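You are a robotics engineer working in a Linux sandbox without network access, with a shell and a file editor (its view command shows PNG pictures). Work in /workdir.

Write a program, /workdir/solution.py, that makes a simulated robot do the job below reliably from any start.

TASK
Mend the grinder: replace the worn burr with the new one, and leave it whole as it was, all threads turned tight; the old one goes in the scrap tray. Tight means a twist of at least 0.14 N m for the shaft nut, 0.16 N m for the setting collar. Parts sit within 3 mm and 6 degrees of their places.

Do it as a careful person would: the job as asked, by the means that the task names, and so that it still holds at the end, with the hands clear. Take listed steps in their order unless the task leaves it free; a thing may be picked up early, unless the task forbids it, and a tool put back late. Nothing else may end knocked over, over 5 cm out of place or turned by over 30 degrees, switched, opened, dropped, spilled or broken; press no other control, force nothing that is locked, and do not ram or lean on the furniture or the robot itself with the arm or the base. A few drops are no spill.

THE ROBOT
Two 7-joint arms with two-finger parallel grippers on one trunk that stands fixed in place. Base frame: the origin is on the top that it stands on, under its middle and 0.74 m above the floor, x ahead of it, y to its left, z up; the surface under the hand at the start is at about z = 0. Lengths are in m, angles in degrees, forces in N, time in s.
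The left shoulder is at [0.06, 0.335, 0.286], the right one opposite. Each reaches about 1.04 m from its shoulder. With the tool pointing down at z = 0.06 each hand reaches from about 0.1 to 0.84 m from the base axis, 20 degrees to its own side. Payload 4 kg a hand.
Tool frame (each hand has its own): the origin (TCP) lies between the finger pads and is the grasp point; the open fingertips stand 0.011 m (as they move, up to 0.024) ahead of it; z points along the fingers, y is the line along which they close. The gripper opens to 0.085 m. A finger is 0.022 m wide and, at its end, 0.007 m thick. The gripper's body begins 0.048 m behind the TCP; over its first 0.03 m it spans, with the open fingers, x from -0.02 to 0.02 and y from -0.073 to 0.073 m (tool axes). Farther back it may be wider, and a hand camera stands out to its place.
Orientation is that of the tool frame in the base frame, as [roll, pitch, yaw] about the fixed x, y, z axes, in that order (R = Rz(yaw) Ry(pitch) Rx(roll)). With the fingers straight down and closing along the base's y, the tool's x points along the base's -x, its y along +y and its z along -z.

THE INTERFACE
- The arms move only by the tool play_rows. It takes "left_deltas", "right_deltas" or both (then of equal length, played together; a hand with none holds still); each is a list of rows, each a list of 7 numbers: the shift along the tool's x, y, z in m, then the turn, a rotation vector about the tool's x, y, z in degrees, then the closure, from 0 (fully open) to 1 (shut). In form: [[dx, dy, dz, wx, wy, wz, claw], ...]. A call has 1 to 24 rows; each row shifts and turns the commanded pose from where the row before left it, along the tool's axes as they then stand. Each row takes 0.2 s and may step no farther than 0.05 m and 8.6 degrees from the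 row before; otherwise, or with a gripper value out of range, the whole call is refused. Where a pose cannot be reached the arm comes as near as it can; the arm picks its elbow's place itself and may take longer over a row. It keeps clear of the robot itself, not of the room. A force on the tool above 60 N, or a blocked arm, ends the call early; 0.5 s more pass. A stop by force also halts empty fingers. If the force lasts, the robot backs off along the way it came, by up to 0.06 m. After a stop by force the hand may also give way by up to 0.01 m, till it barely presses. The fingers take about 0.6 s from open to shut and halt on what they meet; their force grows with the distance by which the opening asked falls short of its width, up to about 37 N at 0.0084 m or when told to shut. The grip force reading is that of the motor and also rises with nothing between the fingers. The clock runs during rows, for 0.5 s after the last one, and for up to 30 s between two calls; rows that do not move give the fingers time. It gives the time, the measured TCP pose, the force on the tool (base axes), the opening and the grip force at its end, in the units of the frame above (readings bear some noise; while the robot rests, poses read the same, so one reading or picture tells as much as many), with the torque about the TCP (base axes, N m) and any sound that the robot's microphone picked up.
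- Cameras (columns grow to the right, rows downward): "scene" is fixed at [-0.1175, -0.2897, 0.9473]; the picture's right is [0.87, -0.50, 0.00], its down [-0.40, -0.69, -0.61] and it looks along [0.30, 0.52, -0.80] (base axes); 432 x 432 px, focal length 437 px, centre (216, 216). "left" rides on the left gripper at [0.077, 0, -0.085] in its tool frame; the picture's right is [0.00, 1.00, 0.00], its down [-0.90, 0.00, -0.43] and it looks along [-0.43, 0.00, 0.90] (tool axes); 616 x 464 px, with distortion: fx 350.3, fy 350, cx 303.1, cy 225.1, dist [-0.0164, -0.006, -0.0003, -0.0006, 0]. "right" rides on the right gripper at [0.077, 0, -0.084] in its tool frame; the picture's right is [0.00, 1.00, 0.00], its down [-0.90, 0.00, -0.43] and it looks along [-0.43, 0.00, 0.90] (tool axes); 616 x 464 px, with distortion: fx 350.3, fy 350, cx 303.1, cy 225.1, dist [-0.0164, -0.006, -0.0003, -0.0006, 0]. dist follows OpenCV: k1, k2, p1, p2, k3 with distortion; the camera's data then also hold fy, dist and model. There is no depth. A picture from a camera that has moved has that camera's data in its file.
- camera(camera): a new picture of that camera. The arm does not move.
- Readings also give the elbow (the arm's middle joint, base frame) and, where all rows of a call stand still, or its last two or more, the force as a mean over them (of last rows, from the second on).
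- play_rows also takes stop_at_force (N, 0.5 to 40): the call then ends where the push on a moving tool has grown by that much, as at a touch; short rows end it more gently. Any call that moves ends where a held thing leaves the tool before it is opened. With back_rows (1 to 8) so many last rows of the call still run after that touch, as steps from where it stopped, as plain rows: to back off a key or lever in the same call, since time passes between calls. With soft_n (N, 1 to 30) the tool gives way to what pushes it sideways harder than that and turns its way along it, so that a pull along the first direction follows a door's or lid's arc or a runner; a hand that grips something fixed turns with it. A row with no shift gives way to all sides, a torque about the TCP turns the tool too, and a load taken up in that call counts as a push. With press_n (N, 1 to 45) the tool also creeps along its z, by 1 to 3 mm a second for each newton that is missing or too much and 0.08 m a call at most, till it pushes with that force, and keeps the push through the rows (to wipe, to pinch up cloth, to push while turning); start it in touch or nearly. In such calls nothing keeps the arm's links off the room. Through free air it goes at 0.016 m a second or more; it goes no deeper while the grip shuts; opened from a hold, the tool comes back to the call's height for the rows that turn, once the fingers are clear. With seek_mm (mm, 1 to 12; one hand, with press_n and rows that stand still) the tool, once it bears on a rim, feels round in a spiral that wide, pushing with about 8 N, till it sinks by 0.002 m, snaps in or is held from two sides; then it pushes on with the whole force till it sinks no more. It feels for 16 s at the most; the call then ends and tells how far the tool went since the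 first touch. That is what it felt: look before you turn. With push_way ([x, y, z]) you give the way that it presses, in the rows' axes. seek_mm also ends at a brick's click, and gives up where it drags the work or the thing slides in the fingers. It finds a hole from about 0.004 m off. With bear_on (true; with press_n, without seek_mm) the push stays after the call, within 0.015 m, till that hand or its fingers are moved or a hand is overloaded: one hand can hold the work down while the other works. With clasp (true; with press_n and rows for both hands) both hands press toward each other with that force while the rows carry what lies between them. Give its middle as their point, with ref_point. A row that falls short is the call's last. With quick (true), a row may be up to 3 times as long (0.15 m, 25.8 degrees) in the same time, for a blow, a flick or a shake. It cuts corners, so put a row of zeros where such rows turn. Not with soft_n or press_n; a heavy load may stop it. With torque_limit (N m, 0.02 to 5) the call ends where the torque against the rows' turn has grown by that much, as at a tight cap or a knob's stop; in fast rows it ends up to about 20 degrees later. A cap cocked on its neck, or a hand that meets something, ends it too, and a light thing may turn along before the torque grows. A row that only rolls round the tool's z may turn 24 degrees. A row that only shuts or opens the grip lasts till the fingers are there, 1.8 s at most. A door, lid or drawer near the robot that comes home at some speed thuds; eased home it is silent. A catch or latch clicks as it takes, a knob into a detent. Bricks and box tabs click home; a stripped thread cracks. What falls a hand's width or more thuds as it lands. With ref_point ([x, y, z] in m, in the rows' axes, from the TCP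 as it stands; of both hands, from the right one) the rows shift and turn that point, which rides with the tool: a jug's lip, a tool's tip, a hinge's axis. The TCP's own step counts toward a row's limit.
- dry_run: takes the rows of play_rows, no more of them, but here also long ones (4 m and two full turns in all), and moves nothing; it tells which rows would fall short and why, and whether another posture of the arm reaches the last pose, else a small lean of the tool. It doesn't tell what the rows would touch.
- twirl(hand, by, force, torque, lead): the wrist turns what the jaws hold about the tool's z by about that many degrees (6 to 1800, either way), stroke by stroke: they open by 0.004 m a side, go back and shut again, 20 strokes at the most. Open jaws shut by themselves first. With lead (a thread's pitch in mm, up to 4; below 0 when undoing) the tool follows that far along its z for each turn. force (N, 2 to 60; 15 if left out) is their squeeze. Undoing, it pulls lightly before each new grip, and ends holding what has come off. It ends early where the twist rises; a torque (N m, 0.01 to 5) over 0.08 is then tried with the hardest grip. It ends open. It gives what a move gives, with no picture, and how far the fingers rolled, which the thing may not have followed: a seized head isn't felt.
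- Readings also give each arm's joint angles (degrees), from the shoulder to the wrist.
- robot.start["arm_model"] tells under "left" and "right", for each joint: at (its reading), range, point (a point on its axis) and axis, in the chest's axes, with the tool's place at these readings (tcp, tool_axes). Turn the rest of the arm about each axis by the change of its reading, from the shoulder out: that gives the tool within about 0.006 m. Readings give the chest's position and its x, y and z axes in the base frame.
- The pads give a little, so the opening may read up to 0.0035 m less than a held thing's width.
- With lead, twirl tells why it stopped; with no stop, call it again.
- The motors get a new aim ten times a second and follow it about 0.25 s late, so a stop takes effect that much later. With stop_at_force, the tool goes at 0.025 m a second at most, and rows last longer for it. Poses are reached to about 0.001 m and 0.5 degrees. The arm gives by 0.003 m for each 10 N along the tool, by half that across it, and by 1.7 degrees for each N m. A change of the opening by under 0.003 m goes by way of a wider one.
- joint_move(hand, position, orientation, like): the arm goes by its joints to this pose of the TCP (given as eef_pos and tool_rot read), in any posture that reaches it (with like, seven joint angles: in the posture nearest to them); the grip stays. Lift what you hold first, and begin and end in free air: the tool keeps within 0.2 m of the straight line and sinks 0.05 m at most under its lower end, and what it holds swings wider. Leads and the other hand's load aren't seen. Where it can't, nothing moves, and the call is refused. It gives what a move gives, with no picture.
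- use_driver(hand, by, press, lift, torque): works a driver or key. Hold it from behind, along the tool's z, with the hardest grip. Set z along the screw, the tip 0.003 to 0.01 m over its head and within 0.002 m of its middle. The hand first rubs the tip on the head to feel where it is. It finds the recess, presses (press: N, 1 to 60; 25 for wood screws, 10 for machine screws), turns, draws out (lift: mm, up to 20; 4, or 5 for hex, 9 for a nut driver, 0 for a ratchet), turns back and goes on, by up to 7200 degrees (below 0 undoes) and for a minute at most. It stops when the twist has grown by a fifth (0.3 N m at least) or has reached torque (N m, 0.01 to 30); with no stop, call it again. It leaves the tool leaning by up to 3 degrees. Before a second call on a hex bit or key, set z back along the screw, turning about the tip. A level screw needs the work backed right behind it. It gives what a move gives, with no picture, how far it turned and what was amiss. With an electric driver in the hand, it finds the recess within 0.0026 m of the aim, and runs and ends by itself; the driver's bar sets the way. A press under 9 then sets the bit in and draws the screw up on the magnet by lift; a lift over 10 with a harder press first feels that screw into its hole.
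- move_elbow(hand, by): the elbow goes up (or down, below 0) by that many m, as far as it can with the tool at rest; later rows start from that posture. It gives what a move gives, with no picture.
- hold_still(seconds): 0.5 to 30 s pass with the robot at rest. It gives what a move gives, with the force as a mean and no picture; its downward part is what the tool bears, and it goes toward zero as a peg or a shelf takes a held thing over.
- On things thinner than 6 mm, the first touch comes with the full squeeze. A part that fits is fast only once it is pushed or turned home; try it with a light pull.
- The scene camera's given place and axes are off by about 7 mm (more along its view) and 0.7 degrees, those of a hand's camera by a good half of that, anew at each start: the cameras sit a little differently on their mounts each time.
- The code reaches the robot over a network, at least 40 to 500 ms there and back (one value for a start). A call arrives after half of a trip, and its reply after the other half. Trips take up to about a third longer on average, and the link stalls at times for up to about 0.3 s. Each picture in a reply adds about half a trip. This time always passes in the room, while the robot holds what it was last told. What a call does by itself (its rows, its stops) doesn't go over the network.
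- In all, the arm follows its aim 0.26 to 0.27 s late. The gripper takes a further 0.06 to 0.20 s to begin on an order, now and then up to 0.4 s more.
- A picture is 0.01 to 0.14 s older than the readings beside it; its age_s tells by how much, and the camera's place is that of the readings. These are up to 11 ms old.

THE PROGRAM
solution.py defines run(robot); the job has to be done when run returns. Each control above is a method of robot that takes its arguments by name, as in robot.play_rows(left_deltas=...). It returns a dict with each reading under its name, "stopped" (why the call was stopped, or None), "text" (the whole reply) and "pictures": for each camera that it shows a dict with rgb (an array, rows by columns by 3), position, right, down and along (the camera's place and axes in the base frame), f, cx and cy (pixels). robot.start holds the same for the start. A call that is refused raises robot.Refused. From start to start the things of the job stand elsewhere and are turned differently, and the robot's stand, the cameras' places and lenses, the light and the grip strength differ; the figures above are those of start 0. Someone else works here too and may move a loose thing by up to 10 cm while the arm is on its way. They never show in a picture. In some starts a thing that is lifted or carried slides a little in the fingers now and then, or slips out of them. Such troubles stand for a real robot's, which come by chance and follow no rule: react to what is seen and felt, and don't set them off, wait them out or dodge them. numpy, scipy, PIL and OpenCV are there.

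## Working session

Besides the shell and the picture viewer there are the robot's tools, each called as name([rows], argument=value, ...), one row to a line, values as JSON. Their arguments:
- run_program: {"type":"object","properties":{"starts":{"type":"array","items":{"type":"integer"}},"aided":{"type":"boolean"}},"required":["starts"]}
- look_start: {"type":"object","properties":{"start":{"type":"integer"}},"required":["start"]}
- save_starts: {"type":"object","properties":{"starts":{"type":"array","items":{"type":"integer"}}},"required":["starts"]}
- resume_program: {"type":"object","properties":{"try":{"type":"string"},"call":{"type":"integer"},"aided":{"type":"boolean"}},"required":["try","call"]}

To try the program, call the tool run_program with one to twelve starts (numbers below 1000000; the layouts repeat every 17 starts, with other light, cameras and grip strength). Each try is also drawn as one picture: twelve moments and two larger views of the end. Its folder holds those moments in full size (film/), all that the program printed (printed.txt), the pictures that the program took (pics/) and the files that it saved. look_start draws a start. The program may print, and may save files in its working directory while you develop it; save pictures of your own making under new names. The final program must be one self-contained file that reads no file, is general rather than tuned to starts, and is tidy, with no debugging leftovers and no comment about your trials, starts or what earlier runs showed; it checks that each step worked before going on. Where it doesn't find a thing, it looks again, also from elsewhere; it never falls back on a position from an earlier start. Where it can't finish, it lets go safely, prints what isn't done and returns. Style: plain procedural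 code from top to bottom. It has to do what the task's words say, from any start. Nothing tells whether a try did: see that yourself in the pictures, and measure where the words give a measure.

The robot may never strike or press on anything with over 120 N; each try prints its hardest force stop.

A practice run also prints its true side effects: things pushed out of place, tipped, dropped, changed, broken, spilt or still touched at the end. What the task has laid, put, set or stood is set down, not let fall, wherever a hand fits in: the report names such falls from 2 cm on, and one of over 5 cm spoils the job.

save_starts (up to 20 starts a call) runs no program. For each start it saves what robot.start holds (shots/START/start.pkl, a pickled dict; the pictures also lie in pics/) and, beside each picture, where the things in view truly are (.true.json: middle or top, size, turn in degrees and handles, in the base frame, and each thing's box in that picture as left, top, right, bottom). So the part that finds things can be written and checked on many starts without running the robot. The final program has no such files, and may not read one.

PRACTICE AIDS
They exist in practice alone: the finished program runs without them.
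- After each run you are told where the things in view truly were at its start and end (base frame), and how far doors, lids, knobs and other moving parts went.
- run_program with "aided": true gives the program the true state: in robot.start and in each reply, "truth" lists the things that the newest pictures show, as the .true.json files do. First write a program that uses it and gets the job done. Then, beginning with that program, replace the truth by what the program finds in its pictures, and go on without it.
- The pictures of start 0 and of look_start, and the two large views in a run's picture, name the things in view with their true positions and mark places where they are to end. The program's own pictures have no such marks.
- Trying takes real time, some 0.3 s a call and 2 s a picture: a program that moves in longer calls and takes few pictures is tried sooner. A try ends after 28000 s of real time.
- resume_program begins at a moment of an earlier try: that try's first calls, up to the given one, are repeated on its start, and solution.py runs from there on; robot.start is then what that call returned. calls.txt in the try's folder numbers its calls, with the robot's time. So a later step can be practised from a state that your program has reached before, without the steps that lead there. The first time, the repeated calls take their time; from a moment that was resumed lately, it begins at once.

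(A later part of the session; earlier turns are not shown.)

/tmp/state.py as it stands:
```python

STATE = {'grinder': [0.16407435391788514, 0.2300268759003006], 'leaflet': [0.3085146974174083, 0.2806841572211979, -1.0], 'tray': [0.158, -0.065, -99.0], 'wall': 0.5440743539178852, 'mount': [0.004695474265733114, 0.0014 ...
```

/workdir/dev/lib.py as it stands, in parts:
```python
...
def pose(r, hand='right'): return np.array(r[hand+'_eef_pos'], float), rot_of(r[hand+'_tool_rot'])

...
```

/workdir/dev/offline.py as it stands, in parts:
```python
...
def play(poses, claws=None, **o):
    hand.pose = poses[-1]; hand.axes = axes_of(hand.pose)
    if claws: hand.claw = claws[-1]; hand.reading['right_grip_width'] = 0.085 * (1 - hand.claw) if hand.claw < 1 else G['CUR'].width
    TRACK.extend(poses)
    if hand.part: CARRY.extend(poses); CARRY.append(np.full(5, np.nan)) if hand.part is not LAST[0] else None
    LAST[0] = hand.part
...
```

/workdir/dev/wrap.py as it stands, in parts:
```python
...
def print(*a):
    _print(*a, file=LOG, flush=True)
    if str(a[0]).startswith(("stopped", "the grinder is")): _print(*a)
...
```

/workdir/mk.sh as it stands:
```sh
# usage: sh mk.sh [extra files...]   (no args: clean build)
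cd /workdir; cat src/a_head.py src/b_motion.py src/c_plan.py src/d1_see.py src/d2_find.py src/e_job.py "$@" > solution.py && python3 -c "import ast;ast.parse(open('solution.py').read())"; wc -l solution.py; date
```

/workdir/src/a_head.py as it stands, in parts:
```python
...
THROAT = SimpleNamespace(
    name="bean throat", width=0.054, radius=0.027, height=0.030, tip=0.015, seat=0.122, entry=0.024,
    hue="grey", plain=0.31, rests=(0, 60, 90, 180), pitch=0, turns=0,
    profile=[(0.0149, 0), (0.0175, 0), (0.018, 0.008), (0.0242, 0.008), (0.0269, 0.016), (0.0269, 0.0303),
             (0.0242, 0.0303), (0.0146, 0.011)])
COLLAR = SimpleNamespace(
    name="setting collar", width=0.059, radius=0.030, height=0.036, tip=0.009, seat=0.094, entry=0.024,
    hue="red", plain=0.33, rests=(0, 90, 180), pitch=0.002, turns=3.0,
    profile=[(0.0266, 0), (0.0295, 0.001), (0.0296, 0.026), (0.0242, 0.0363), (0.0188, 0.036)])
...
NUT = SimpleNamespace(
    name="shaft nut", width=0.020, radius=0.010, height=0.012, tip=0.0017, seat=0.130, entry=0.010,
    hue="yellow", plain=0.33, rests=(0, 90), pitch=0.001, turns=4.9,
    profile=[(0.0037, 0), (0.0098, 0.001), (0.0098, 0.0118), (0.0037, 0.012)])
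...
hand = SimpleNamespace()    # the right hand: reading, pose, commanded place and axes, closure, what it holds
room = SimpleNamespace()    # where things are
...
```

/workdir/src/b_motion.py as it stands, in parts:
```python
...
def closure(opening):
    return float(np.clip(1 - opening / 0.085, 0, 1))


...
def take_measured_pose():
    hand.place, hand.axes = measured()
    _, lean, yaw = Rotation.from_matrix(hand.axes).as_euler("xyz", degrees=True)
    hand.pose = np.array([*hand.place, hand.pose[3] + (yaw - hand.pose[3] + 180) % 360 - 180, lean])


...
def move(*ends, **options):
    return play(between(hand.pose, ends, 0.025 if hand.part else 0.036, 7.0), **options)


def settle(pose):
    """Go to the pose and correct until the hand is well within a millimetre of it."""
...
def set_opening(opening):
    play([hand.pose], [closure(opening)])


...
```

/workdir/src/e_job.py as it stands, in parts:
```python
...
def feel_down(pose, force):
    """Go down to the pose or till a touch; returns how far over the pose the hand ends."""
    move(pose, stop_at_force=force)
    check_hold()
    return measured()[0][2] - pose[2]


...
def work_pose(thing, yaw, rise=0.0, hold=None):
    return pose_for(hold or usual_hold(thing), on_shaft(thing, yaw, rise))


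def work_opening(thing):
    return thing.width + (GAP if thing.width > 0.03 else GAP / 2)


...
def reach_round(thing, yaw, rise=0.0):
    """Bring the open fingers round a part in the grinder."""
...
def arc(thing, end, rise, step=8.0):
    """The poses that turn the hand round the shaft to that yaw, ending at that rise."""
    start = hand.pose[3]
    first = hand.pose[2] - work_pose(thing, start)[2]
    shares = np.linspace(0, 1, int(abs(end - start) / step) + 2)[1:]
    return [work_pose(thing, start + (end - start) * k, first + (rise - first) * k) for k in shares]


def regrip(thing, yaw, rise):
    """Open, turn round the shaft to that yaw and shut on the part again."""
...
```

run_program(starts=[800,801,802,803,804,805,806,807,808,809,810,811])

```text
start 800: the program ran to its end; ended at 1055 s after 456 calls; force stops 0; side effects: none; picture: runs/046_start800/film.png
truly, at the start (base frame, m): new burr middle [0.23, 0.115, 0.013], turned -119.0 degrees; bean throat middle [0.164, 0.23, 0.137], turned -90.0 degrees; setting collar middle [0.164, 0.23, 0.112], turned -90.0 degrees; scrap top [0.148, -0.095, 0.004], turned -72.0 degrees; grinder leaflet middle [0.399, 0.31, 0.133], turned -95.0 degrees
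truly, at the end (base frame, m): new burr middle [0.164, 0.23, 0.105], turned -113.0 degrees; feed worm middle [0.164, 0.23, 0.124], turned -93.0 degrees; grinding ring middle [0.165, 0.23, 0.106], turned -91.0 degrees; bean throat middle [0.164, 0.23, 0.137], turned -91.0 degrees; shaft nut middle [0.164, 0.23, 0.136], turned -57.0 degrees; setting collar middle [0.164, 0.23, 0.112], turned -142.0 degrees; worn burr middle [0.15, -0.095, 0.017], turned -67.0 degrees; scrap top [0.148, -0.095, 0.004], turned -72.0 degrees; grinder leaflet middle [0.399, 0.31, 0.133], turned -95.0 degrees; scrap tray middle [0.148, -0.095, 0.014], turned -72.0 degrees
the grinder is mended

start 801: the program ran to its end; ended at 1173 s after 449 calls; force stops 0; side effects: none; picture: runs/046_start801/film.png
truly, at the start (base frame, m): new burr middle [0.079, 0.109, 0.013], turned -105.0 degrees; bean throat middle [0.114, 0.23, 0.137], turned -90.0 degrees; shaft nut middle [0.114, 0.23, 0.136], turned -90.0 degrees; setting collar middle [0.114, 0.23, 0.112], turned -90.0 degrees; scrap top [0.165, -0.077, 0.004], turned -68.0 degrees; grinder leaflet middle [0.335, 0.285, 0.133], turned -105.0 degrees; scrap tray middle [0.165, -0.077, 0.014], turned -68.0 degrees
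truly, at the end (base frame, m): new burr middle [0.114, 0.23, 0.105], turned -106.0 degrees; feed worm middle [0.115, 0.23, 0.124], turned -92.0 degrees; grinding ring middle [0.114, 0.23, 0.106], turned -106.0 degrees; bean throat middle [0.114, 0.23, 0.137], turned -90.0 degrees; shaft nut middle [0.114, 0.23, 0.136], turned -50.0 degrees; setting collar middle [0.114, 0.23, 0.112], turned -119.0 degrees; worn burr middle [0.164, -0.078, 0.017], turned -45.0 degrees; scrap top [0.165, -0.077, 0.004], turned -68.0 degrees; grinder leaflet middle [0.335, 0.285, 0.133], turned -105.0 degrees; scrap tray middle [0.165, -0.077, 0.014], turned -68.0 degrees
the grinder is mended

start 802: the program ran to its end; ended at 1038 s after 458 calls; force stops 0; side effects: none; picture: runs/046_start802/film.png
truly, at the start (base frame, m): new burr middle [0.013, 0.126, 0.013], turned -56.0 degrees; bean throat middle [0.164, 0.23, 0.137], turned -90.0 degrees; shaft nut middle [0.164, 0.23, 0.136], turned -90.0 degrees; setting collar middle [0.164, 0.23, 0.112], turned -90.0 degrees; scrap top [0.202, -0.097, 0.004], turned -73.0 degrees; grinder leaflet middle [0.442, 0.279, 0.133], turned -90.0 degrees; scrap tray middle [0.202, -0.097, 0.014], turned -73.0 degrees
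truly, at the end (base frame, m): new burr middle [0.164, 0.231, 0.105], turned -64.0 degrees; feed worm middle [0.164, 0.23, 0.124], turned -94.0 degrees; grinding ring middle [0.164, 0.231, 0.106], turned -91.0 degrees; bean throat middle [0.164, 0.23, 0.137], turned -91.0 degrees; shaft nut middle [0.164, 0.23, 0.136], turned -59.0 degrees; setting collar middle [0.164, 0.23, 0.112], turned -3.0 degrees; worn burr middle [0.201, -0.095, 0.017], turned -67.0 degrees; scrap top [0.202, -0.097, 0.004], turned -73.0 degrees; grinder leaflet middle [0.442, 0.279, 0.133], turned -90.0 degrees; scrap tray middle [0.202, -0.097, 0.014], turned -73.0 degrees
the setting collar is not where it should be; taking it up again
the grinder is mended

start 803: the program ran to its end; ended at 968 s after 409 calls; force stops 0; side effects: none; picture: runs/046_start803/film.png
truly, at the start (base frame, m): new burr middle [0.113, 0.025, 0.013], turned -100.0 degrees; bean throat middle [0.064, 0.13, 0.137], turned -90.0 degrees; shaft nut middle [0.064, 0.13, 0.136], turned -90.0 degrees; setting collar middle [0.064, 0.13, 0.112], turned -90.0 degrees; scrap top [0.21, -0.096, 0.004], turned -98.0 degrees; grinder leaflet middle [0.33, 0.249, 0.133], turned -86.0 degrees; scrap tray middle [0.21, -0.096, 0.014], turned -98.0 degrees
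truly, at the end (base frame, m): new burr middle [0.064, 0.131, 0.105], turned -124.0 degrees; feed worm middle [0.064, 0.13, 0.124], turned -95.0 degrees; grinding ring middle [0.064, 0.13, 0.106], turned -91.0 degrees; bean throat middle [0.064, 0.13, 0.137], turned -90.0 degrees; shaft nut middle [0.064, 0.13, 0.136], turned -49.0 degrees; setting collar middle [0.064, 0.13, 0.112], turned -35.0 degrees; grinder leaflet middle [0.33, 0.249, 0.133], turned -86.0 degrees; scrap tray middle [0.21, -0.096, 0.014], turned -98.0 degrees
the grinder is mended

start 804: the program ran to its end; ended at 1230 s after 482 calls; force stops 0; side effects: none; picture: runs/046_start804/film.png
truly, at the start (base frame, m): new burr middle [0.154, 0.078, 0.013], turned -98.0 degrees; bean throat middle [0.114, 0.18, 0.137], turned -90.0 degrees; shaft nut middle [0.114, 0.18, 0.136], turned -90.0 degrees; setting collar middle [0.114, 0.18, 0.112], turned -90.0 degrees; scrap top [0.194, -0.092, 0.004], turned -103.0 degrees; grinder leaflet middle [0.326, 0.255, 0.133], turned -83.0 degrees; scrap tray middle [0.194, -0.092, 0.014], turned -103.0 degrees
truly, at the end (base frame, m): new burr middle [0.114, 0.181, 0.105], turned -89.0 degrees; feed worm middle [0.115, 0.18, 0.124], turned -91.0 degrees; grinding ring middle [0.114, 0.181, 0.106], turned -109.0 degrees; bean throat middle [0.113, 0.18, 0.137], turned -90.0 degrees; shaft nut middle [0.114, 0.18, 0.136], turned -62.0 degrees; setting collar middle [0.114, 0.18, 0.112], turned -48.0 degrees; worn burr middle [0.191, -0.092, 0.017], turned -97.0 degrees; scrap top [0.194, -0.092, 0.004], turned -103.0 degrees; grinder leaflet middle [0.326, 0.255, 0.133], turned -83.0 degrees; scrap tray middle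 [0.194, -0.092, 0.014], turned -103.0 degrees
the grinding ring is not where it should be; taking it up again
the grinder is mended

start 805: the program ran to its end; ended at 1166 s after 528 calls; force stops 0; side effects: none; picture: runs/046_start805/film.png
truly, at the start (base frame, m): new burr middle [0.124, 0.142, 0.013], turned -126.0 degrees; bean throat middle [0.164, 0.23, 0.137], turned -90.0 degrees; shaft nut middle [0.164, 0.23, 0.136], turned -90.0 degrees; setting collar middle [0.164, 0.23, 0.112], turned -90.0 degrees; scrap top [0.159, -0.108, 0.004], turned -102.0 degrees; grinder leaflet middle [0.338, 0.264, 0.133], turned -86.0 degrees
truly, at the end (base frame, m): new burr middle [0.164, 0.23, 0.105], turned -75.0 degrees; feed worm middle [0.165, 0.23, 0.124], turned -89.0 degrees; grinding ring middle [0.164, 0.23, 0.106], turned -94.0 degrees; bean throat middle [0.164, 0.23, 0.137], turned -69.0 degrees; shaft nut middle [0.164, 0.23, 0.136], turned 155.0 degrees; setting collar middle [0.164, 0.23, 0.112], turned -39.0 degrees; worn burr middle [0.162, -0.106, 0.017], turned -82.0 degrees; scrap top [0.159, -0.108, 0.004], turned -102.0 degrees; grinder leaflet middle [0.338, 0.264, 0.133], turned -86.0 degrees; scrap tray middle [0.159, -0.108, 0.014], turned -102.0 degrees
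the shaft nut is not where it should be; taking it up again
the grinder is mended

start 806: the program ran to its end; ended at 1008 s after 419 calls; force stops 0; side effects: none; picture: runs/046_start806/film.png
truly, at the start (base frame, m): new burr middle [0.073, -0.071, 0.013], turned -88.0 degrees; bean throat middle [0.064, 0.13, 0.137], turned -90.0 degrees; setting collar middle [0.064, 0.13, 0.112], turned -90.0 degrees; grinder leaflet middle [0.237, 0.134, 0.133], turned -88.0 degrees
truly, at the end (base frame, m): new burr middle [0.064, 0.129, 0.105], turned -96.0 degrees; feed worm middle [0.064, 0.13, 0.124], turned -90.0 degrees; grinding ring middle [0.064, 0.13, 0.106], turned -91.0 degrees; bean throat middle [0.063, 0.13, 0.137], turned -94.0 degrees; shaft nut middle [0.064, 0.13, 0.136], turned -61.0 degrees; setting collar middle [0.064, 0.13, 0.112], turned -31.0 degrees; grinder leaflet middle [0.237, 0.134, 0.133], turned -88.0 degrees; scrap tray middle [0.176, -0.193, 0.014], turned -77.0 degrees
the grinder is mended

start 807: the program ran to its end; ended at 1184 s after 564 calls; force stops 0; side effects: none; picture: runs/046_start807/film.png
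truly, at the start (base frame, m): new burr middle [0.024, 0.129, 0.013], turned -97.0 degrees; bean throat middle [0.064, 0.23, 0.137], turned -90.0 degrees; shaft nut middle [0.064, 0.23, 0.136], turned -90.0 degrees; setting collar middle [0.064, 0.23, 0.112], turned -90.0 degrees; scrap top [0.17, -0.079, 0.004], turned -114.0 degrees; grinder leaflet middle [0.283, 0.288, 0.133], turned -106.0 degrees; scrap tray middle [0.17, -0.079, 0.014], turned -114.0 degrees
truly, at the end (base frame, m): new burr middle [0.064, 0.23, 0.105], turned -124.0 degrees; feed worm middle [0.064, 0.229, 0.124], turned -91.0 degrees; grinding ring middle [0.064, 0.229, 0.106], turned -70.0 degrees; bean throat middle [0.063, 0.23, 0.137], turned -88.0 degrees; shaft nut middle [0.064, 0.23, 0.136], turned -97.0 degrees; setting collar middle [0.064, 0.23, 0.112], turned -64.0 degrees; worn burr middle [0.169, -0.08, 0.017], turned -75.0 degrees; scrap top [0.17, -0.079, 0.004], turned -114.0 degrees; grinder leaflet middle [0.283, 0.288, 0.133], turned -106.0 degrees; scrap tray middle [0.17, -0.079, 0.014], turned -114.0 degrees
the grinding ring is not where it should be; taking it up again
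the grinder is mended

start 808: the program ran to its end; ended at 973 s after 424 calls; force stops 0; side effects: none; picture: runs/046_start808/film.png
truly, at the start (base frame, m): new burr middle [0.171, 0.15, 0.013], turned -96.0 degrees; bean throat middle [0.164, 0.23, 0.137], turned -90.0 degrees; shaft nut middle [0.164, 0.23, 0.136], turned -90.0 degrees; setting collar middle [0.164, 0.23, 0.112], turned -90.0 degrees; scrap top [0.155, -0.058, 0.004], turned -76.0 degrees; grinder leaflet middle [0.415, 0.238, 0.133], turned -97.0 degrees; scrap tray middle [0.155, -0.058, 0.014], turned -76.0 degrees
truly, at the end (base frame, m): new burr middle [0.164, 0.231, 0.105], turned -50.0 degrees; feed worm middle [0.163, 0.23, 0.124], turned -95.0 degrees; grinding ring middle [0.164, 0.231, 0.106], turned -94.0 degrees; bean throat middle [0.163, 0.23, 0.137], turned -90.0 degrees; shaft nut middle [0.164, 0.23, 0.136], turned -63.0 degrees; setting collar middle [0.164, 0.23, 0.112], turned -138.0 degrees; worn burr middle [0.154, -0.059, 0.017], turned -64.0 degrees; scrap top [0.155, -0.058, 0.004], turned -76.0 degrees; grinder leaflet middle [0.415, 0.238, 0.133], turned -97.0 degrees; scrap tray middle [0.155, -0.058, 0.014], turned -76.0 degrees
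the grinder is mended

start 809: the program ran to its end; ended at 941 s after 419 calls; force stops 0; side effects: none; picture: runs/046_start809/film.png
truly, at the start (base frame, m): new burr middle [0.174, 0.152, 0.013], turned -56.0 degrees; feed worm middle [0.164, 0.23, 0.124], turned -90.0 degrees; bean throat middle [0.164, 0.23, 0.137], turned -90.0 degrees; shaft nut middle [0.164, 0.23, 0.136], turned -90.0 degrees; setting collar middle [0.164, 0.23, 0.112], turned -90.0 degrees; scrap top [0.187, -0.065, 0.004], turned -66.0 degrees; grinder leaflet middle [0.326, 0.258, 0.133], turned -86.0 degrees; scrap tray middle [0.187, -0.065, 0.014], turned -66.0 degrees
truly, at the end (base frame, m): new burr middle [0.164, 0.229, 0.105], turned -3.0 degrees; feed worm middle [0.164, 0.229, 0.124], turned -90.0 degrees; grinding ring middle [0.164, 0.23, 0.106], turned -91.0 degrees; bean throat middle [0.164, 0.229, 0.137], turned -91.0 degrees; shaft nut middle [0.164, 0.23, 0.136], turned -59.0 degrees; setting collar middle [0.164, 0.23, 0.112], turned -141.0 degrees; worn burr middle [0.184, -0.065, 0.017], turned -67.0 degrees; scrap top [0.187, -0.065, 0.004], turned -66.0 degrees; grinder leaflet middle [0.326, 0.258, 0.133], turned -86.0 degrees; scrap tray middle [0.187, -0.065, 0.014], turned -66.0 degrees
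the grinder is mended

start 810: the program ran to its end; ended at 899 s after 407 calls; force stops 0; side effects: none; picture: runs/046_start810/film.png
truly, at the start (base frame, m): new burr middle [0.221, 0.141, 0.013], turned -59.0 degrees; bean throat middle [0.164, 0.23, 0.137], turned -90.0 degrees; setting collar middle [0.164, 0.23, 0.112], turned -90.0 degrees; scrap top [0.159, -0.092, 0.004], turned -83.0 degrees; grinder leaflet middle [0.397, 0.356, 0.133], turned -102.0 degrees; scrap tray middle [0.159, -0.092, 0.014], turned -83.0 degrees
truly, at the end (base frame, m): new burr middle [0.164, 0.23, 0.105], turned -66.0 degrees; feed worm middle [0.164, 0.23, 0.124], turned -92.0 degrees; grinding ring middle [0.164, 0.23, 0.106], turned -90.0 degrees; bean throat middle [0.164, 0.23, 0.137], turned -91.0 degrees; shaft nut middle [0.164, 0.23, 0.136], turned -61.0 degrees; setting collar middle [0.164, 0.23, 0.112], turned -35.0 degrees; worn burr middle [0.158, -0.09, 0.017], turned -81.0 degrees; scrap top [0.159, -0.092, 0.004], turned -83.0 degrees; grinder leaflet middle [0.397, 0.356, 0.133], turned -102.0 degrees; scrap tray middle [0.159, -0.092, 0.014], turned -83.0 degrees
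the grinder is mended

start 811: the program ran to its end; ended at 1181 s after 523 calls; force stops 0; side effects: none; picture: runs/046_start811/film.png
truly, at the start (base frame, m): new burr middle [0.047, 0.14, 0.013], turned -100.0 degrees; bean throat middle [0.164, 0.23, 0.137], turned -90.0 degrees; shaft nut middle [0.164, 0.23, 0.136], turned -90.0 degrees; setting collar middle [0.164, 0.23, 0.112], turned -90.0 degrees; scrap top [0.172, -0.121, 0.004], turned -99.0 degrees; grinder leaflet middle [0.406, 0.255, 0.133], turned -101.0 degrees; scrap tray middle [0.172, -0.121, 0.014], turned -99.0 degrees
truly, at the end (base frame, m): new burr middle [0.164, 0.23, 0.105], turned -86.0 degrees; feed worm middle [0.164, 0.23, 0.124], turned 157.0 degrees; grinding ring middle [0.164, 0.23, 0.106], turned -90.0 degrees; bean throat middle [0.163, 0.23, 0.137], turned -90.0 degrees; shaft nut middle [0.164, 0.23, 0.136], turned -24.0 degrees; setting collar middle [0.164, 0.23, 0.112], turned -154.0 degrees; worn burr middle [0.173, -0.119, 0.017], turned -81.0 degrees; scrap top [0.172, -0.121, 0.004], turned -99.0 degrees; grinder leaflet middle [0.406, 0.255, 0.133], turned -101.0 degrees; scrap tray middle [0.172, -0.121, 0.014], turned -99.0 degrees
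the feed worm is not where it should be; taking it up again
the shaft nut is not where it should be; taking it up again
the grinder is mended
```

View /workdir/runs/046_start803/film.png

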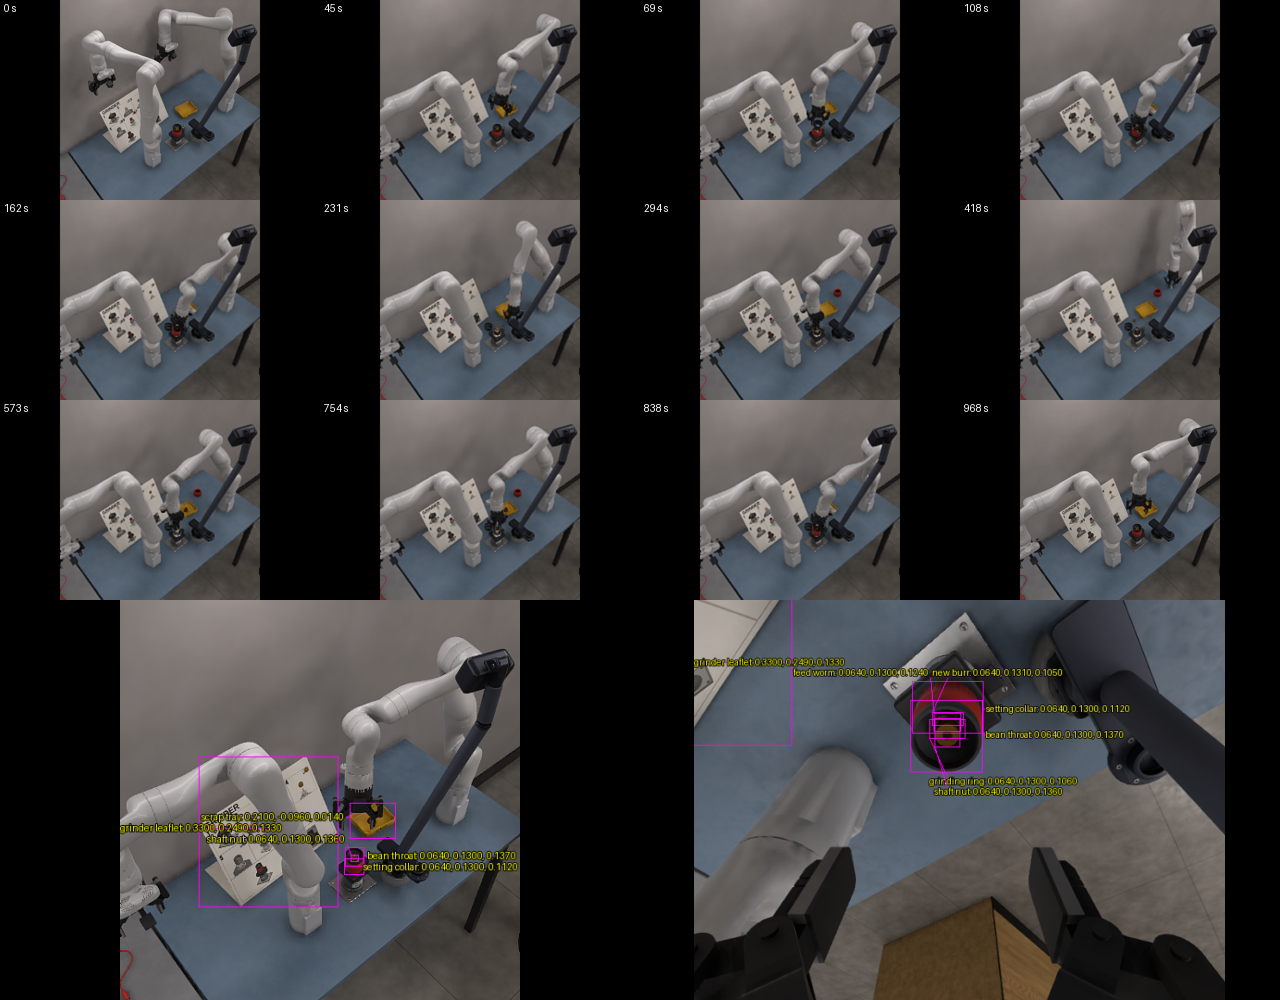

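View /workdir/runs/046_start806/film.png

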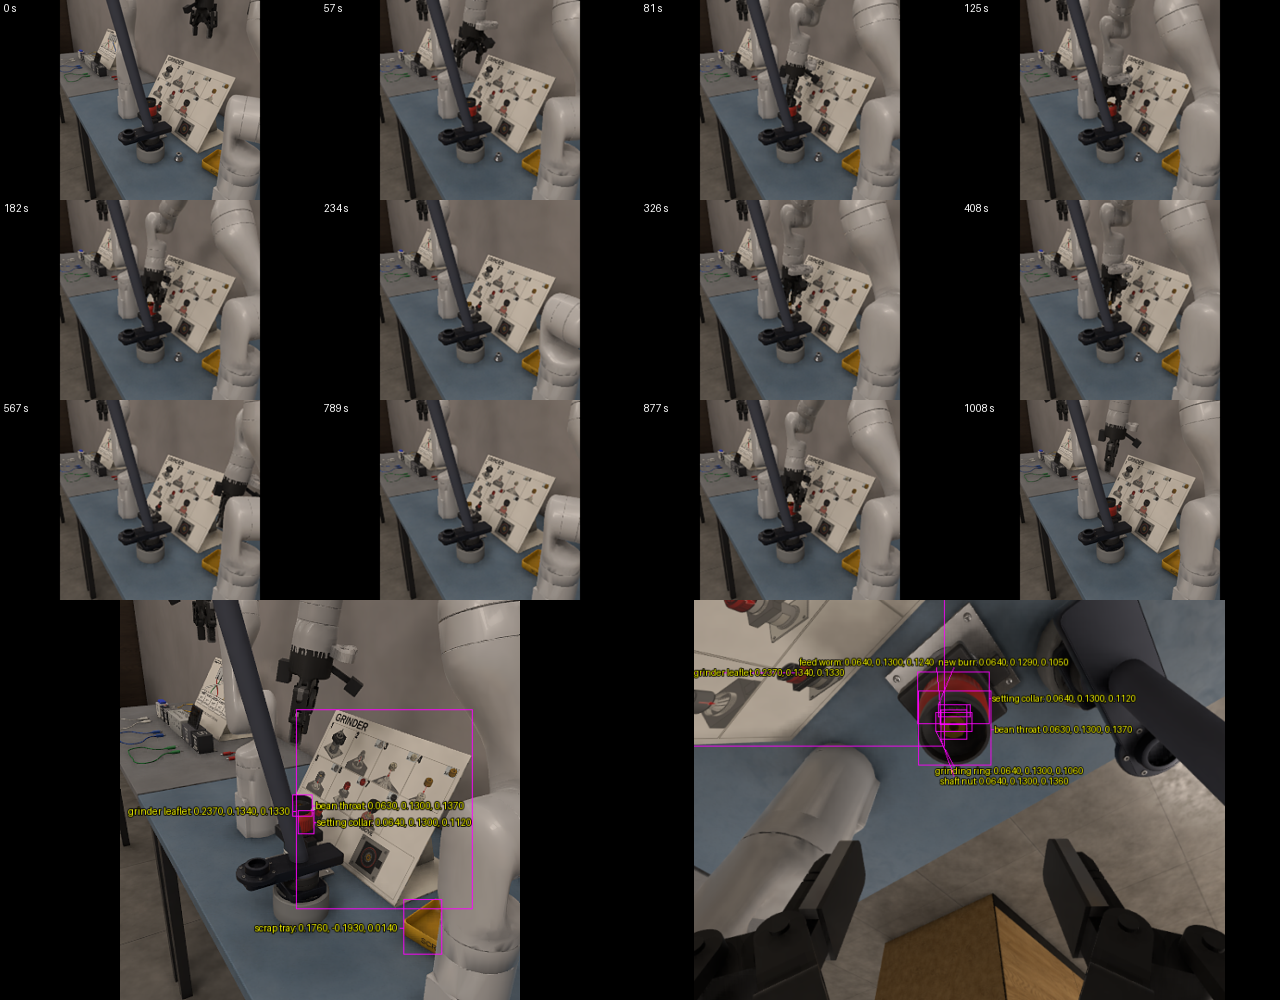

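```bash
cd /workdir; cat /tmp/sheet.py; ls runs/046_start803 runs/046_start803/pics | head -80; ls runs/046_start806/pics | tr '\n' ' '
```

```text
import sys, glob, json, cv2, numpy as np
d, lo, hi, cols, w = sys.argv[1], int(sys.argv[2]), int(sys.argv[3]), int(sys.argv[4]), int(sys.argv[5])
fs = [f for f in sorted(glob.glob(d + '/pics/*_right.png')) if lo <= int(f.split('/')[-1][:-10]) <= hi]
ims = []
for f in fs:
    im = cv2.imread(f); im = (255 * (im / 255) ** 0.75).astype('u1'); im = cv2.resize(im, (w, w * 464 // 616), interpolation=cv2.INTER_AREA)
    cv2.putText(im, f.split('/')[-1][:-10], (3, 14), 0, 0.5, (0, 255, 255), 1); ims.append(im)
while len(ims) % cols: ims.append(np.zeros_like(ims[0]))
cv2.imwrite(sys.argv[6] if len(sys.argv) > 6 else '/tmp/sheet.png', np.vstack([np.hstack(ims[i:i + cols]) for i in range(0, len(ims), cols)]))
print(len(fs))
runs/046_start803:
calls.txt
film
film.png
pics
printed.txt
solution.py

runs/046_start803/pics:
000_left.json
000_left.png
000_right.json
000_right.png
000_scene.json
000_scene.png
009_right.json
009_right.png
012_right.json
012_right.png
016_right.json
016_right.png
020_right.json
020_right.png
023_right.json
023_right.png
039_right.json
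039_right.png
043_right.json
043_right.png
047_right.json
047_right.png
059_right.json
059_right.png
065_right.json
065_right.png
114_right.json
114_right.png
119_right.json
119_right.png
132_right.json
132_right.png
138_right.json
138_right.png
192_right.json
192_right.png
197_right.json
197_right.png
209_right.json
209_right.png
215_right.json
215_right.png
230_right.json
230_right.png
231_right.json
231_right.png
236_right.json
236_right.png
240_right.json
240_right.png
250_right.json
250_right.png
255_right.json
255_right.png
260_right.json
260_right.png
273_right.json
273_right.png
280_right.json
280_right.png
284_right.json
284_right.png
292_right.json
292_right.png
367_right.json
367_right.png
371_right.json
371_right.png
379_right.json
379_right.png
386_right.json
000_left.json 000_left.png 000_right.json 000_right.png 000_scene.json 000_scene.png 009_right.json 009_right.png 013_right.json 013_right.png 016_right.json 016_right.png 020_right.json 020_right.png 023_right.json 023_right.png 039_right.json 039_right.png 043_right.json 043_right.png 047_right.json 047_right.png 062_right.json 062_right.png 068_right.json 068_right.png 118_right.json 118_right.png 123_right.json 123_right.png 138_right.json 138_right.png 143_right.json 143_right.png 201_right.json 201_right.png 206_right.json 206_right.png 220_right.json 220_right.png 225_right.json 225_right.png 241_right.json 241_right.png 242_right.json 242_right.png 247_right.json 247_right.png 251_right.json 251_right.png 259_right.json 259_right.png 265_right.json 265_right.png 270_right.json 270_right.png 283_right.json 283_right.png 290_right.json 290_right.png 295_right.json 295_right.png 305_right.json 305_right.png 366_right.json 366_right.png 372_right.json 372_right.png 383_right.json 383_right.png 390_right.json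 390_right.png 396_right.json 396_right.png 406_right.json 406_right.png 447_right.json 447_right.png 453_right.json 453_right.png 465_right.json 465_right.png 470_right.json 470_right.png 
```

```bash
cd /workdir; python3 /tmp/sheet.py runs/046_start803 228 256 6 230 /tmp/a.png; python3 /tmp/sheet.py runs/046_start806 240 266 6 230 /tmp/b.png; python3 -c "
import cv2,numpy as np
cv2.imwrite('/tmp/ab.png',np.vstack([cv2.imread('/tmp/a.png'),cv2.imread('/tmp/b.png')]))"
```

```text
6
6
```

View /tmp/ab.png

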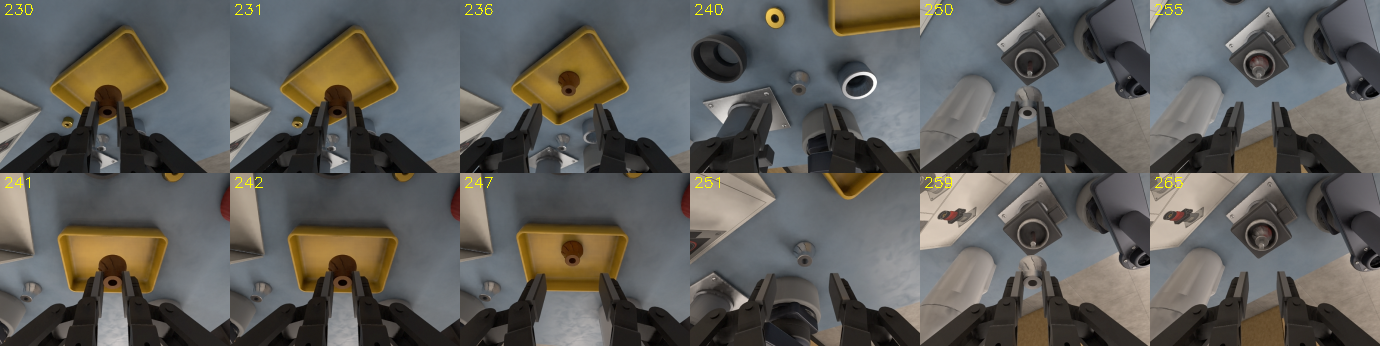

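```bash
cd /workdir; wc -l runs/046_start800/calls.txt; grep -n "torque_limit" runs/046_start800/calls.txt | tail -8 | cut -c1-260; sed -n 1,5p runs/046_start800/calls.txt | cut -c1-200; ls dev; ls /tmp/*.py | tr '\n' ' '
```

```text
456 runs/046_start800/calls.txt
1 4.1 s play_rows
2 7.8 s joint_move
3 9.3 s play_rows
4 10.3 s play_rows
5 10.6 s dry_run
begin.py
data.py
e1.py
ed.py
env.py
ev.py
inject.py
lib.py
mont.py
offline.py
parts.py
rec.py
state.py
stub.py
survey_test.py
t_drop.py
t_flip.py
t_post.py
t_reach.py
t_room.py
t_short.py
t_twist.py
t_undo.py
tail.py
top.py
wrap.py
/tmp/a.py /tmp/c.py /tmp/cfg.py /tmp/e.py /tmp/e1.py /tmp/e2.py /tmp/e3.py /tmp/e4.py /tmp/e5.py /tmp/fing.py /tmp/flip.py /tmp/flip2.py /tmp/g.py /tmp/l.py /tmp/m.py /tmp/nogrip.py /tmp/nogrip2.py /tmp/p.py /tmp/q.py /tmp/regrip.py /tmp/sheet.py /tmp/state.py /tmp/state283.py /tmp/t603.py /tmp/t603b.py /tmp/teeth.py /tmp/v1.py /tmp/v10.py /tmp/v11.py /tmp/v2.py /tmp/v3.py /tmp/v4.py /tmp/v5.py /tmp/v6.py /tmp/v7.py /tmp/v8.py /tmp/v9.py /tmp/w1.py /tmp/w2.py /tmp/w3.py 
```

```bash
cd /workdir; cat dev/t_undo.py; echo ------; cat dev/t_twist.py; echo ------; cat dev/wrap.py; echo -----; cat dev/state.py | head -40
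```

```text
# ---- test: measure the twist that undoes a part after it was screwed on, then tighten again
_screw_on = screw_on
def undo_twist(thing, tag):
    regrip(thing, room.low + 5, 0); out = []
    for k in range(16):
        play(arc(thing, hand.pose[3] + 1.5, 0, 3.5))
        out.append((hand.reading["right_torque"][2], *[round(t["yaw"]) for t in hand.reading.get("truth", []) if t["name"] == thing.name]))
    _print("UNDO", tag, thing.name, "grip", hand.reading["right_gripper_force"], "peak", min(o[0] for o in out), out, file=LOG, flush=True)
    set_opening(thing.width + GAP / 2)
def screw_on(thing):
    good = _screw_on(thing)
    if good:
        undo_twist(thing, "mine")
        _screw_on(SimpleNamespace(**{**vars(thing), "turns": 0.1}))
    return good
------


def begin(the_robot):
    global robot
    robot = the_robot
    hand.reading, hand.part, hand.claw, hand.pose = robot.start, None, 0.0, np.array([0, 0, 0, 180.0, 0])
    take_measured_pose()
    room.grinder, room.leaflet, room.tray, room.wall = None, None, None, np.inf
    room.loose, room.empty, room.felt, room.mount, room.shift = {}, [], [], np.zeros(6), np.zeros(3)
    stow_left_arm(); survey(); calibrate()
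def nut(r): return [t["yaw"] for t in r.get("truth", []) if t["name"] == "shaft nut"]
def run(the_robot):
    begin(the_robot)
    take_apart(THROAT); robot.watch = "shaft nut"
    g = next(t for t in robot.start["truth"] if t["name"] == "setting collar")["centre"]
    room.grinder = np.array(g[:2])
    reach_round(NUT, -70); regrip(NUT, -70, 0)
    print("grip", hand.reading["right_gripper_force"])
    out = []
    for k in range(14):
        play(arc(NUT, hand.pose[3] + 2.5, 0, 3.5)); out.append((round(hand.pose[3]), hand.reading["right_torque"][2], *nut(hand.reading)))
    print("undo", out); out = []
    for k in range(26):
        play(arc(NUT, hand.pose[3] - 2.5, 0, 3.5)); out.append((round(hand.pose[3]), hand.reading["right_torque"][2], *nut(hand.reading)))
    print("do", out)
    for step in (1.0, 3.0, 8.0):
        for limit in (0.12, 0.14, 0.16, 0.18, 0.2, 0.22):
            regrip(NUT, -30, 0)
            s = play(arc(NUT, -30 - min(step * 20, 50), 0, step), torque_limit=limit)
            print("step", step, "limit", limit, (s or "")[:18], round(hand.pose[3] + 30, 1), "T", hand.reading["right_torque"][2], nut(hand.reading))
    regrip(NUT, -70, 0); out = []
    for k in range(14):
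        play(arc(NUT, hand.pose[3] + 2.5, 0, 3.5)); out.append((round(hand.pose[3]), hand.reading["right_torque"][2], *nut(hand.reading)))
    print("undo", out)
    set_opening(0.03); go(raised(hand.pose, 0.05))
------


# ---- logging
import pickle, time, sys, traceback
SHOTS = []
LOG = open("log.txt", "w")
_print = print
def print(*a):
    _print(*a, file=LOG, flush=True)
    if str(a[0]).startswith(("stopped", "the grinder is")): _print(*a)
class Proxy:
    def __init__(s, r): s.r, s.start, s.Refused, s.n, s.watch = r, r.start, r.Refused, 0, ''
    def __getattr__(s, name):
        def call(**kw):
            r = getattr(s.r, name)(**kw); s.n += 1
            stack = [f.name for f in traceback.extract_stack()[:-1] if (f.filename == __file__ or "solution" in f.filename) and f.name not in ("f", "do_step", "play", "move")][2:]
            opt = {k: (len(v) if k.endswith("deltas") else v) for k, v in kw.items() if k != "push_way"}
            if name == "camera":
                SHOTS.append(dict(tag="/".join(stack[-4:]), n=s.n, watch=getattr(s, "watch", ""), pic=r["pictures"]["right"], reading={k: v for k, v in hand.reading.items() if k not in ("truth", "pictures")}, truth=r.get("truth", []), part=hand.part and hand.part.name, hold=getattr(hand, "hold", None), pose=hand.pose.copy(), mount=room.mount, shift=room.shift, mat=getattr(room, "mat", None), grinder=room.grinder))
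                _print(s.n, "/".join(stack[-4:]), "camera", [(t["name"][-6:], t.get("centre"), t["yaw"], t.get("tilt")) for t in r.get("truth", []) if t["name"] == getattr(s, "watch", "")], file=LOG, flush=True)
            elif "right_eef_pos" in r and name != "dry_run":
                tr = [(t["name"][-6:], t.get("centre"), t["yaw"], t.get("tilt")) for t in r.get("truth", []) if t["name"] == getattr(s, "watch", "")]
                _print(s.n, "/".join(stack[-4:]), *opt.values(), "t", r["t"], r["right_eef_pos"], r["right_tool_rot"], "F", r["right_contact_force"], "T", r["right_torque"][2], "w", r["right_grip_width"], (r["stopped"] or "")[:110], r.get("sound", ""), tr or "", "q", [round(a) for a in r["right_joint angles"]], "e", r["right_elbow"], file=LOG, flush=True)
            else:
                _print(s.n, "/".join(stack[-4:]), name, r["text"][:150].replace("\n", " ") if name == "dry_run" else "", file=LOG, flush=True)
            return r
        return call
_do_step = do_step
def do_step(thing, take, finish):
    robot.watch = thing.name; _print("==", finish.__name__, thing.name, "call", robot.n, "t", hand.reading["t"], file=LOG); return _do_step(thing, take, finish)
_stuck_init = Exception.__init__
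def _stuck(self, *a): _stuck_init(self, *a); _print("STUCK", *a, file=LOG, flush=True)
Stuck.__init__ = _stuck
_examine = examine
def examine(thing, place):
    score, lie = _examine(thing, place); _print("    >> examine", "%.2f" % score, None if lie is None else np.round(lie, 4).tolist(), file=LOG); return score, lie
def _note(fn):
    def f(*a):
        r = fn(*a); _print("    >>", fn.__name__, np.round(r * 1.0, 4) if r is not None else None, np.round(hand.hold[0], 4) if hand.part else "", np.round(hand.hold[1], 1) if hand.part else "", np.round(room.loose[a[0].name][1], 4) if fn.__name__ == "confirm" and r else "", file=LOG, flush=True); return r
    return f
confirm, look_at_hold, rise_on_shaft, screw_on, lower_in, fit_mount, spot_part, spot_tray, spot_leaflet, set_down, pick_up = map(_note, (confirm, look_at_hold, rise_on_shaft, screw_on, lower_in, fit_mount, spot_part, spot_tray, spot_leaflet, set_down, pick_up))
_best_lie = best_lie
def best_lie(views, thing, guess, *a):
    lie, score = _best_lie(views, thing, guess, *a)
    if thing is not GRINDER: _print("       fit", len(views), np.round((lie - guess) * [1e3, 1e3, 1e3, 1, 1], 1), "tilt", round(guess[4]), "score %.2f" % score, file=LOG)
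    return lie, score
_run = run
def run(r):
    try: _run(Proxy(r))
    finally:
        print("end t", hand.reading["t"], "calls", robot.n, "strokes", getattr(room, "low", None), getattr(room, "high", None), "axis", room.grinder)
        for s in SHOTS: s["pic"] = dict(s["pic"], rgb=cv2.imencode(".jpg", s["pic"]["rgb"], [1, 97])[1])
        pickle.dump(SHOTS, open("shots.pkl", "wb"))
_unwind = unwind
def unwind():
    _print("UNWIND", [round(a) for a in hand.reading["right_joint angles"]], hand.part and hand.part.name, file=LOG); _unwind(); _print("UNWOUND", [round(a) for a in hand.reading["right_joint angles"]], hand.reading["stopped"], file=LOG)
-----
# print STATE for resuming a logged run at a call
exec(open('/workdir/dev/env.py').read())
import re, json
d, call = sys.argv[1], int(sys.argv[2])
S = dict(runs(d))[d]; s = [s for s in S if s['n'] <= call][-1]
T = {}
for x in S:
    if x['n'] <= call: T.update({t['name']: t for t in x['truth']})
L = T["grinder leaflet"]; yaw = L["yaw"] + 90
st = dict(grinder=s['grinder'].tolist(), leaflet=[*(np.array(L["centre"]) - flat_turn(yaw) @ [0.0965, 0, 0])[:2].tolist(), yaw], tray=[*T['scrap']['top'][:2], T['scrap']['yaw']], wall=float(s['grinder'][0] + 0.38), mount=s['mount'].tolist(), shift=s['shift'].tolist(), mat=s['mat'].tolist(),
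  loose={n: [*T[n]['centre'][:2], 0] for n in PARTS if n in T and T[n]['centre'][2] < 0.03 and n != 'worn burr'})
print('\nSTATE =', st)
```

```bash
cd /workdir; cat > dev/t_measure.py <<'EOF'


# ---- test: twist that undoes nut and collar, from a resumed try
def yaw_of(thing):
    return [round(t["yaw"]) for t in hand.reading.get("truth", []) if t["name"] == thing.name]
def run(the_robot):
    global robot
    robot = the_robot
    hand.reading, hand.part, hand.claw, hand.pose = robot.start, None, 0.0, np.array([0, 0, 0, 0.0, 0])
    take_measured_pose()
    hand.claw = closure(robot.start["right_grip_width"])
    yaw = hand.pose[3]
    ref = work_pose  # the hand stands over the shaft at this call
    room.grinder = np.zeros(2)
    room.grinder = hand.pose[:2] - work_pose(COLLAR, yaw)[:2]
    for thing in (NUT, COLLAR):
        set_opening(work_opening(thing))
        settle(work_pose(thing, yaw, 0.163 - thing.seat - thing.tip))
        feel_down(work_pose(thing, yaw), 6); settle(work_pose(thing, yaw))
        regrip(thing, yaw, 0)
        zero, grip, out = hand.reading["right_torque"][2], hand.reading["right_gripper_force"], []
        for k in range(14):
            play(arc(thing, hand.pose[3] + 1.5, 0, 3.5))
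            out.append(hand.reading["right_torque"][2])
        print(thing.name, "grip", grip, "zero", zero, "peak", min(out), [round(-100 * o) for o in out])
        set_opening(work_opening(thing))
        move(work_pose(thing, yaw, 0.163 - thing.seat - thing.tip))
EOF
sh mk.sh dev/t_measure.py
python3 - <<'EOF'
import glob
for d in sorted(glob.glob('/workdir/runs/046_*')):
    n = sorted(int(f.split('/')[-1][:-10]) for f in glob.glob(d + '/pics/*_right.png'))
    calls = open(d + '/calls.txt').read().split('\n')
    cams = [int(c.split()[0]) for c in calls if c.endswith('camera')]
    gaps = [(a, b) for a, b in zip(cams, cams[1:]) if b - a > 25]
    print(d[-12:], cams[-5:], gaps[-2:], len(calls))
EOF
```

```text
1326 solution.py
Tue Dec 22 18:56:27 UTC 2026
046_start800 [391, 432, 436, 447, 455] [(287, 358), (391, 432)] 457
046_start801 [377, 426, 430, 442, 448] [(276, 343), (377, 426)] 450
046_start802 [397, 436, 440, 451, 457] [(254, 324), (397, 436)] 459
046_start803 [350, 390, 394, 402, 408] [(250, 318), (350, 390)] 410
046_start804 [420, 460, 464, 473, 481] [(319, 380), (420, 460)] 483
046_start805 [502, 505, 510, 519, 527] [(342, 411), (447, 487)] 529
046_start806 [357, 396, 401, 413, 418] [(262, 319), (357, 396)] 420
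046_start807 [479, 541, 546, 556, 563] [(355, 442), (479, 541)] 565
046_start808 [361, 402, 406, 415, 423] [(253, 324), (361, 402)] 425
046_start809 [357, 395, 399, 410, 418] [(262, 318), (357, 395)] 420
046_start810 [347, 388, 392, 400, 406] [(257, 313), (347, 388)] 408
046_start811 [462, 503, 507, 516, 522] [(369, 424), (462, 503)] 524
```

resume_program(try="046_start800", call=432)

```text
start 800: the program ran to its end; ended at 1078 s after 49 calls; force stops 0; side effects: none; picture: runs/047_start800/film.png
truly, at the start (base frame, m): new burr middle [0.23, 0.115, 0.013], turned -119.0 degrees; bean throat middle [0.164, 0.23, 0.137], turned -90.0 degrees; setting collar middle [0.164, 0.23, 0.112], turned -90.0 degrees; scrap top [0.148, -0.095, 0.004], turned -72.0 degrees; grinder leaflet middle [0.399, 0.31, 0.133], turned -95.0 degrees
truly, at the end (base frame, m): new burr middle [0.164, 0.23, 0.105], turned -112.0 degrees; feed worm middle [0.164, 0.23, 0.124], turned -92.0 degrees; grinding ring middle [0.165, 0.23, 0.106], turned -91.0 degrees; bean throat middle [0.273, -0.002, 0.015], turned -90.0 degrees; shaft nut middle [0.164, 0.23, 0.136], turned -55.0 degrees; setting collar middle [0.164, 0.23, 0.112], turned -121.0 degrees; worn burr middle [0.15, -0.095, 0.017], turned -67.0 degrees; scrap top [0.148, -0.095, 0.004], turned -72.0 degrees; grinder leaflet middle [0.399, 0.31, 0.133], turned -95.0 degrees; scrap tray middle [0.148, -0.095, 0.014], turned -72.0 degrees
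shaft nut grip 27.6 zero 0.03 peak -0.27 [5, 9, 12, 6, 6, 5, 2, 0, -2, 6, 12, 8, 14, 27]
setting collar grip 28.1 zero -0.04 peak -0.31 [30, 28, 29, 31, 27, 26, 21, 22, 19, 15, 14, 16, 14, 13]
```

```bash
cd /workdir; cat > dev/t_measure2.py <<'EOF'


# ---- test: twist that undoes nut and collar once both are on
def yaw_of(name):
    return next((round(t["yaw"], 1) for t in hand.reading.get("truth", []) if t["name"] == name), None)
_step = do_step
def do_step(thing, take, finish):
    if thing is THROAT and take is fetch:
        for part in (NUT, COLLAR):
            reach_round(part, room.low + 10)
            regrip(part, room.low + 10, 0)
            grip, out, first = hand.reading["right_gripper_force"], [], yaw_of(part.name)
            base = yaw_of("new burr") if part is NUT else 0
            for k in range(40):
                play(arc(part, hand.pose[3] + 1.5, 0, 3.5))
                now, shaft = yaw_of(part.name), (yaw_of("new burr") if part is NUT else 0)
                moved = None if None in (now, first, shaft, base) else round((now - first - (shaft - base) + 180) % 360 - 180)
                out.append((round(-100 * hand.reading["right_torque"][2]), moved))
                if moved is not None and moved > 8: break
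            print(part.name, "grip", grip, "peak", max(o[0] for o in out), "steps", len(out), "moved", out[-1][1])
            open("measure.txt", "a").write(f"{part.name} {out}\n")
            set_opening(work_opening(part))
            move(work_pose(part, hand.pose[3], 0.163 - part.seat - part.tip))
        return
    _step(thing, take, finish)
EOF
sh mk.sh dev/t_measure2.py
```

```text
1324 solution.py
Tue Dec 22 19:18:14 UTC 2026
```

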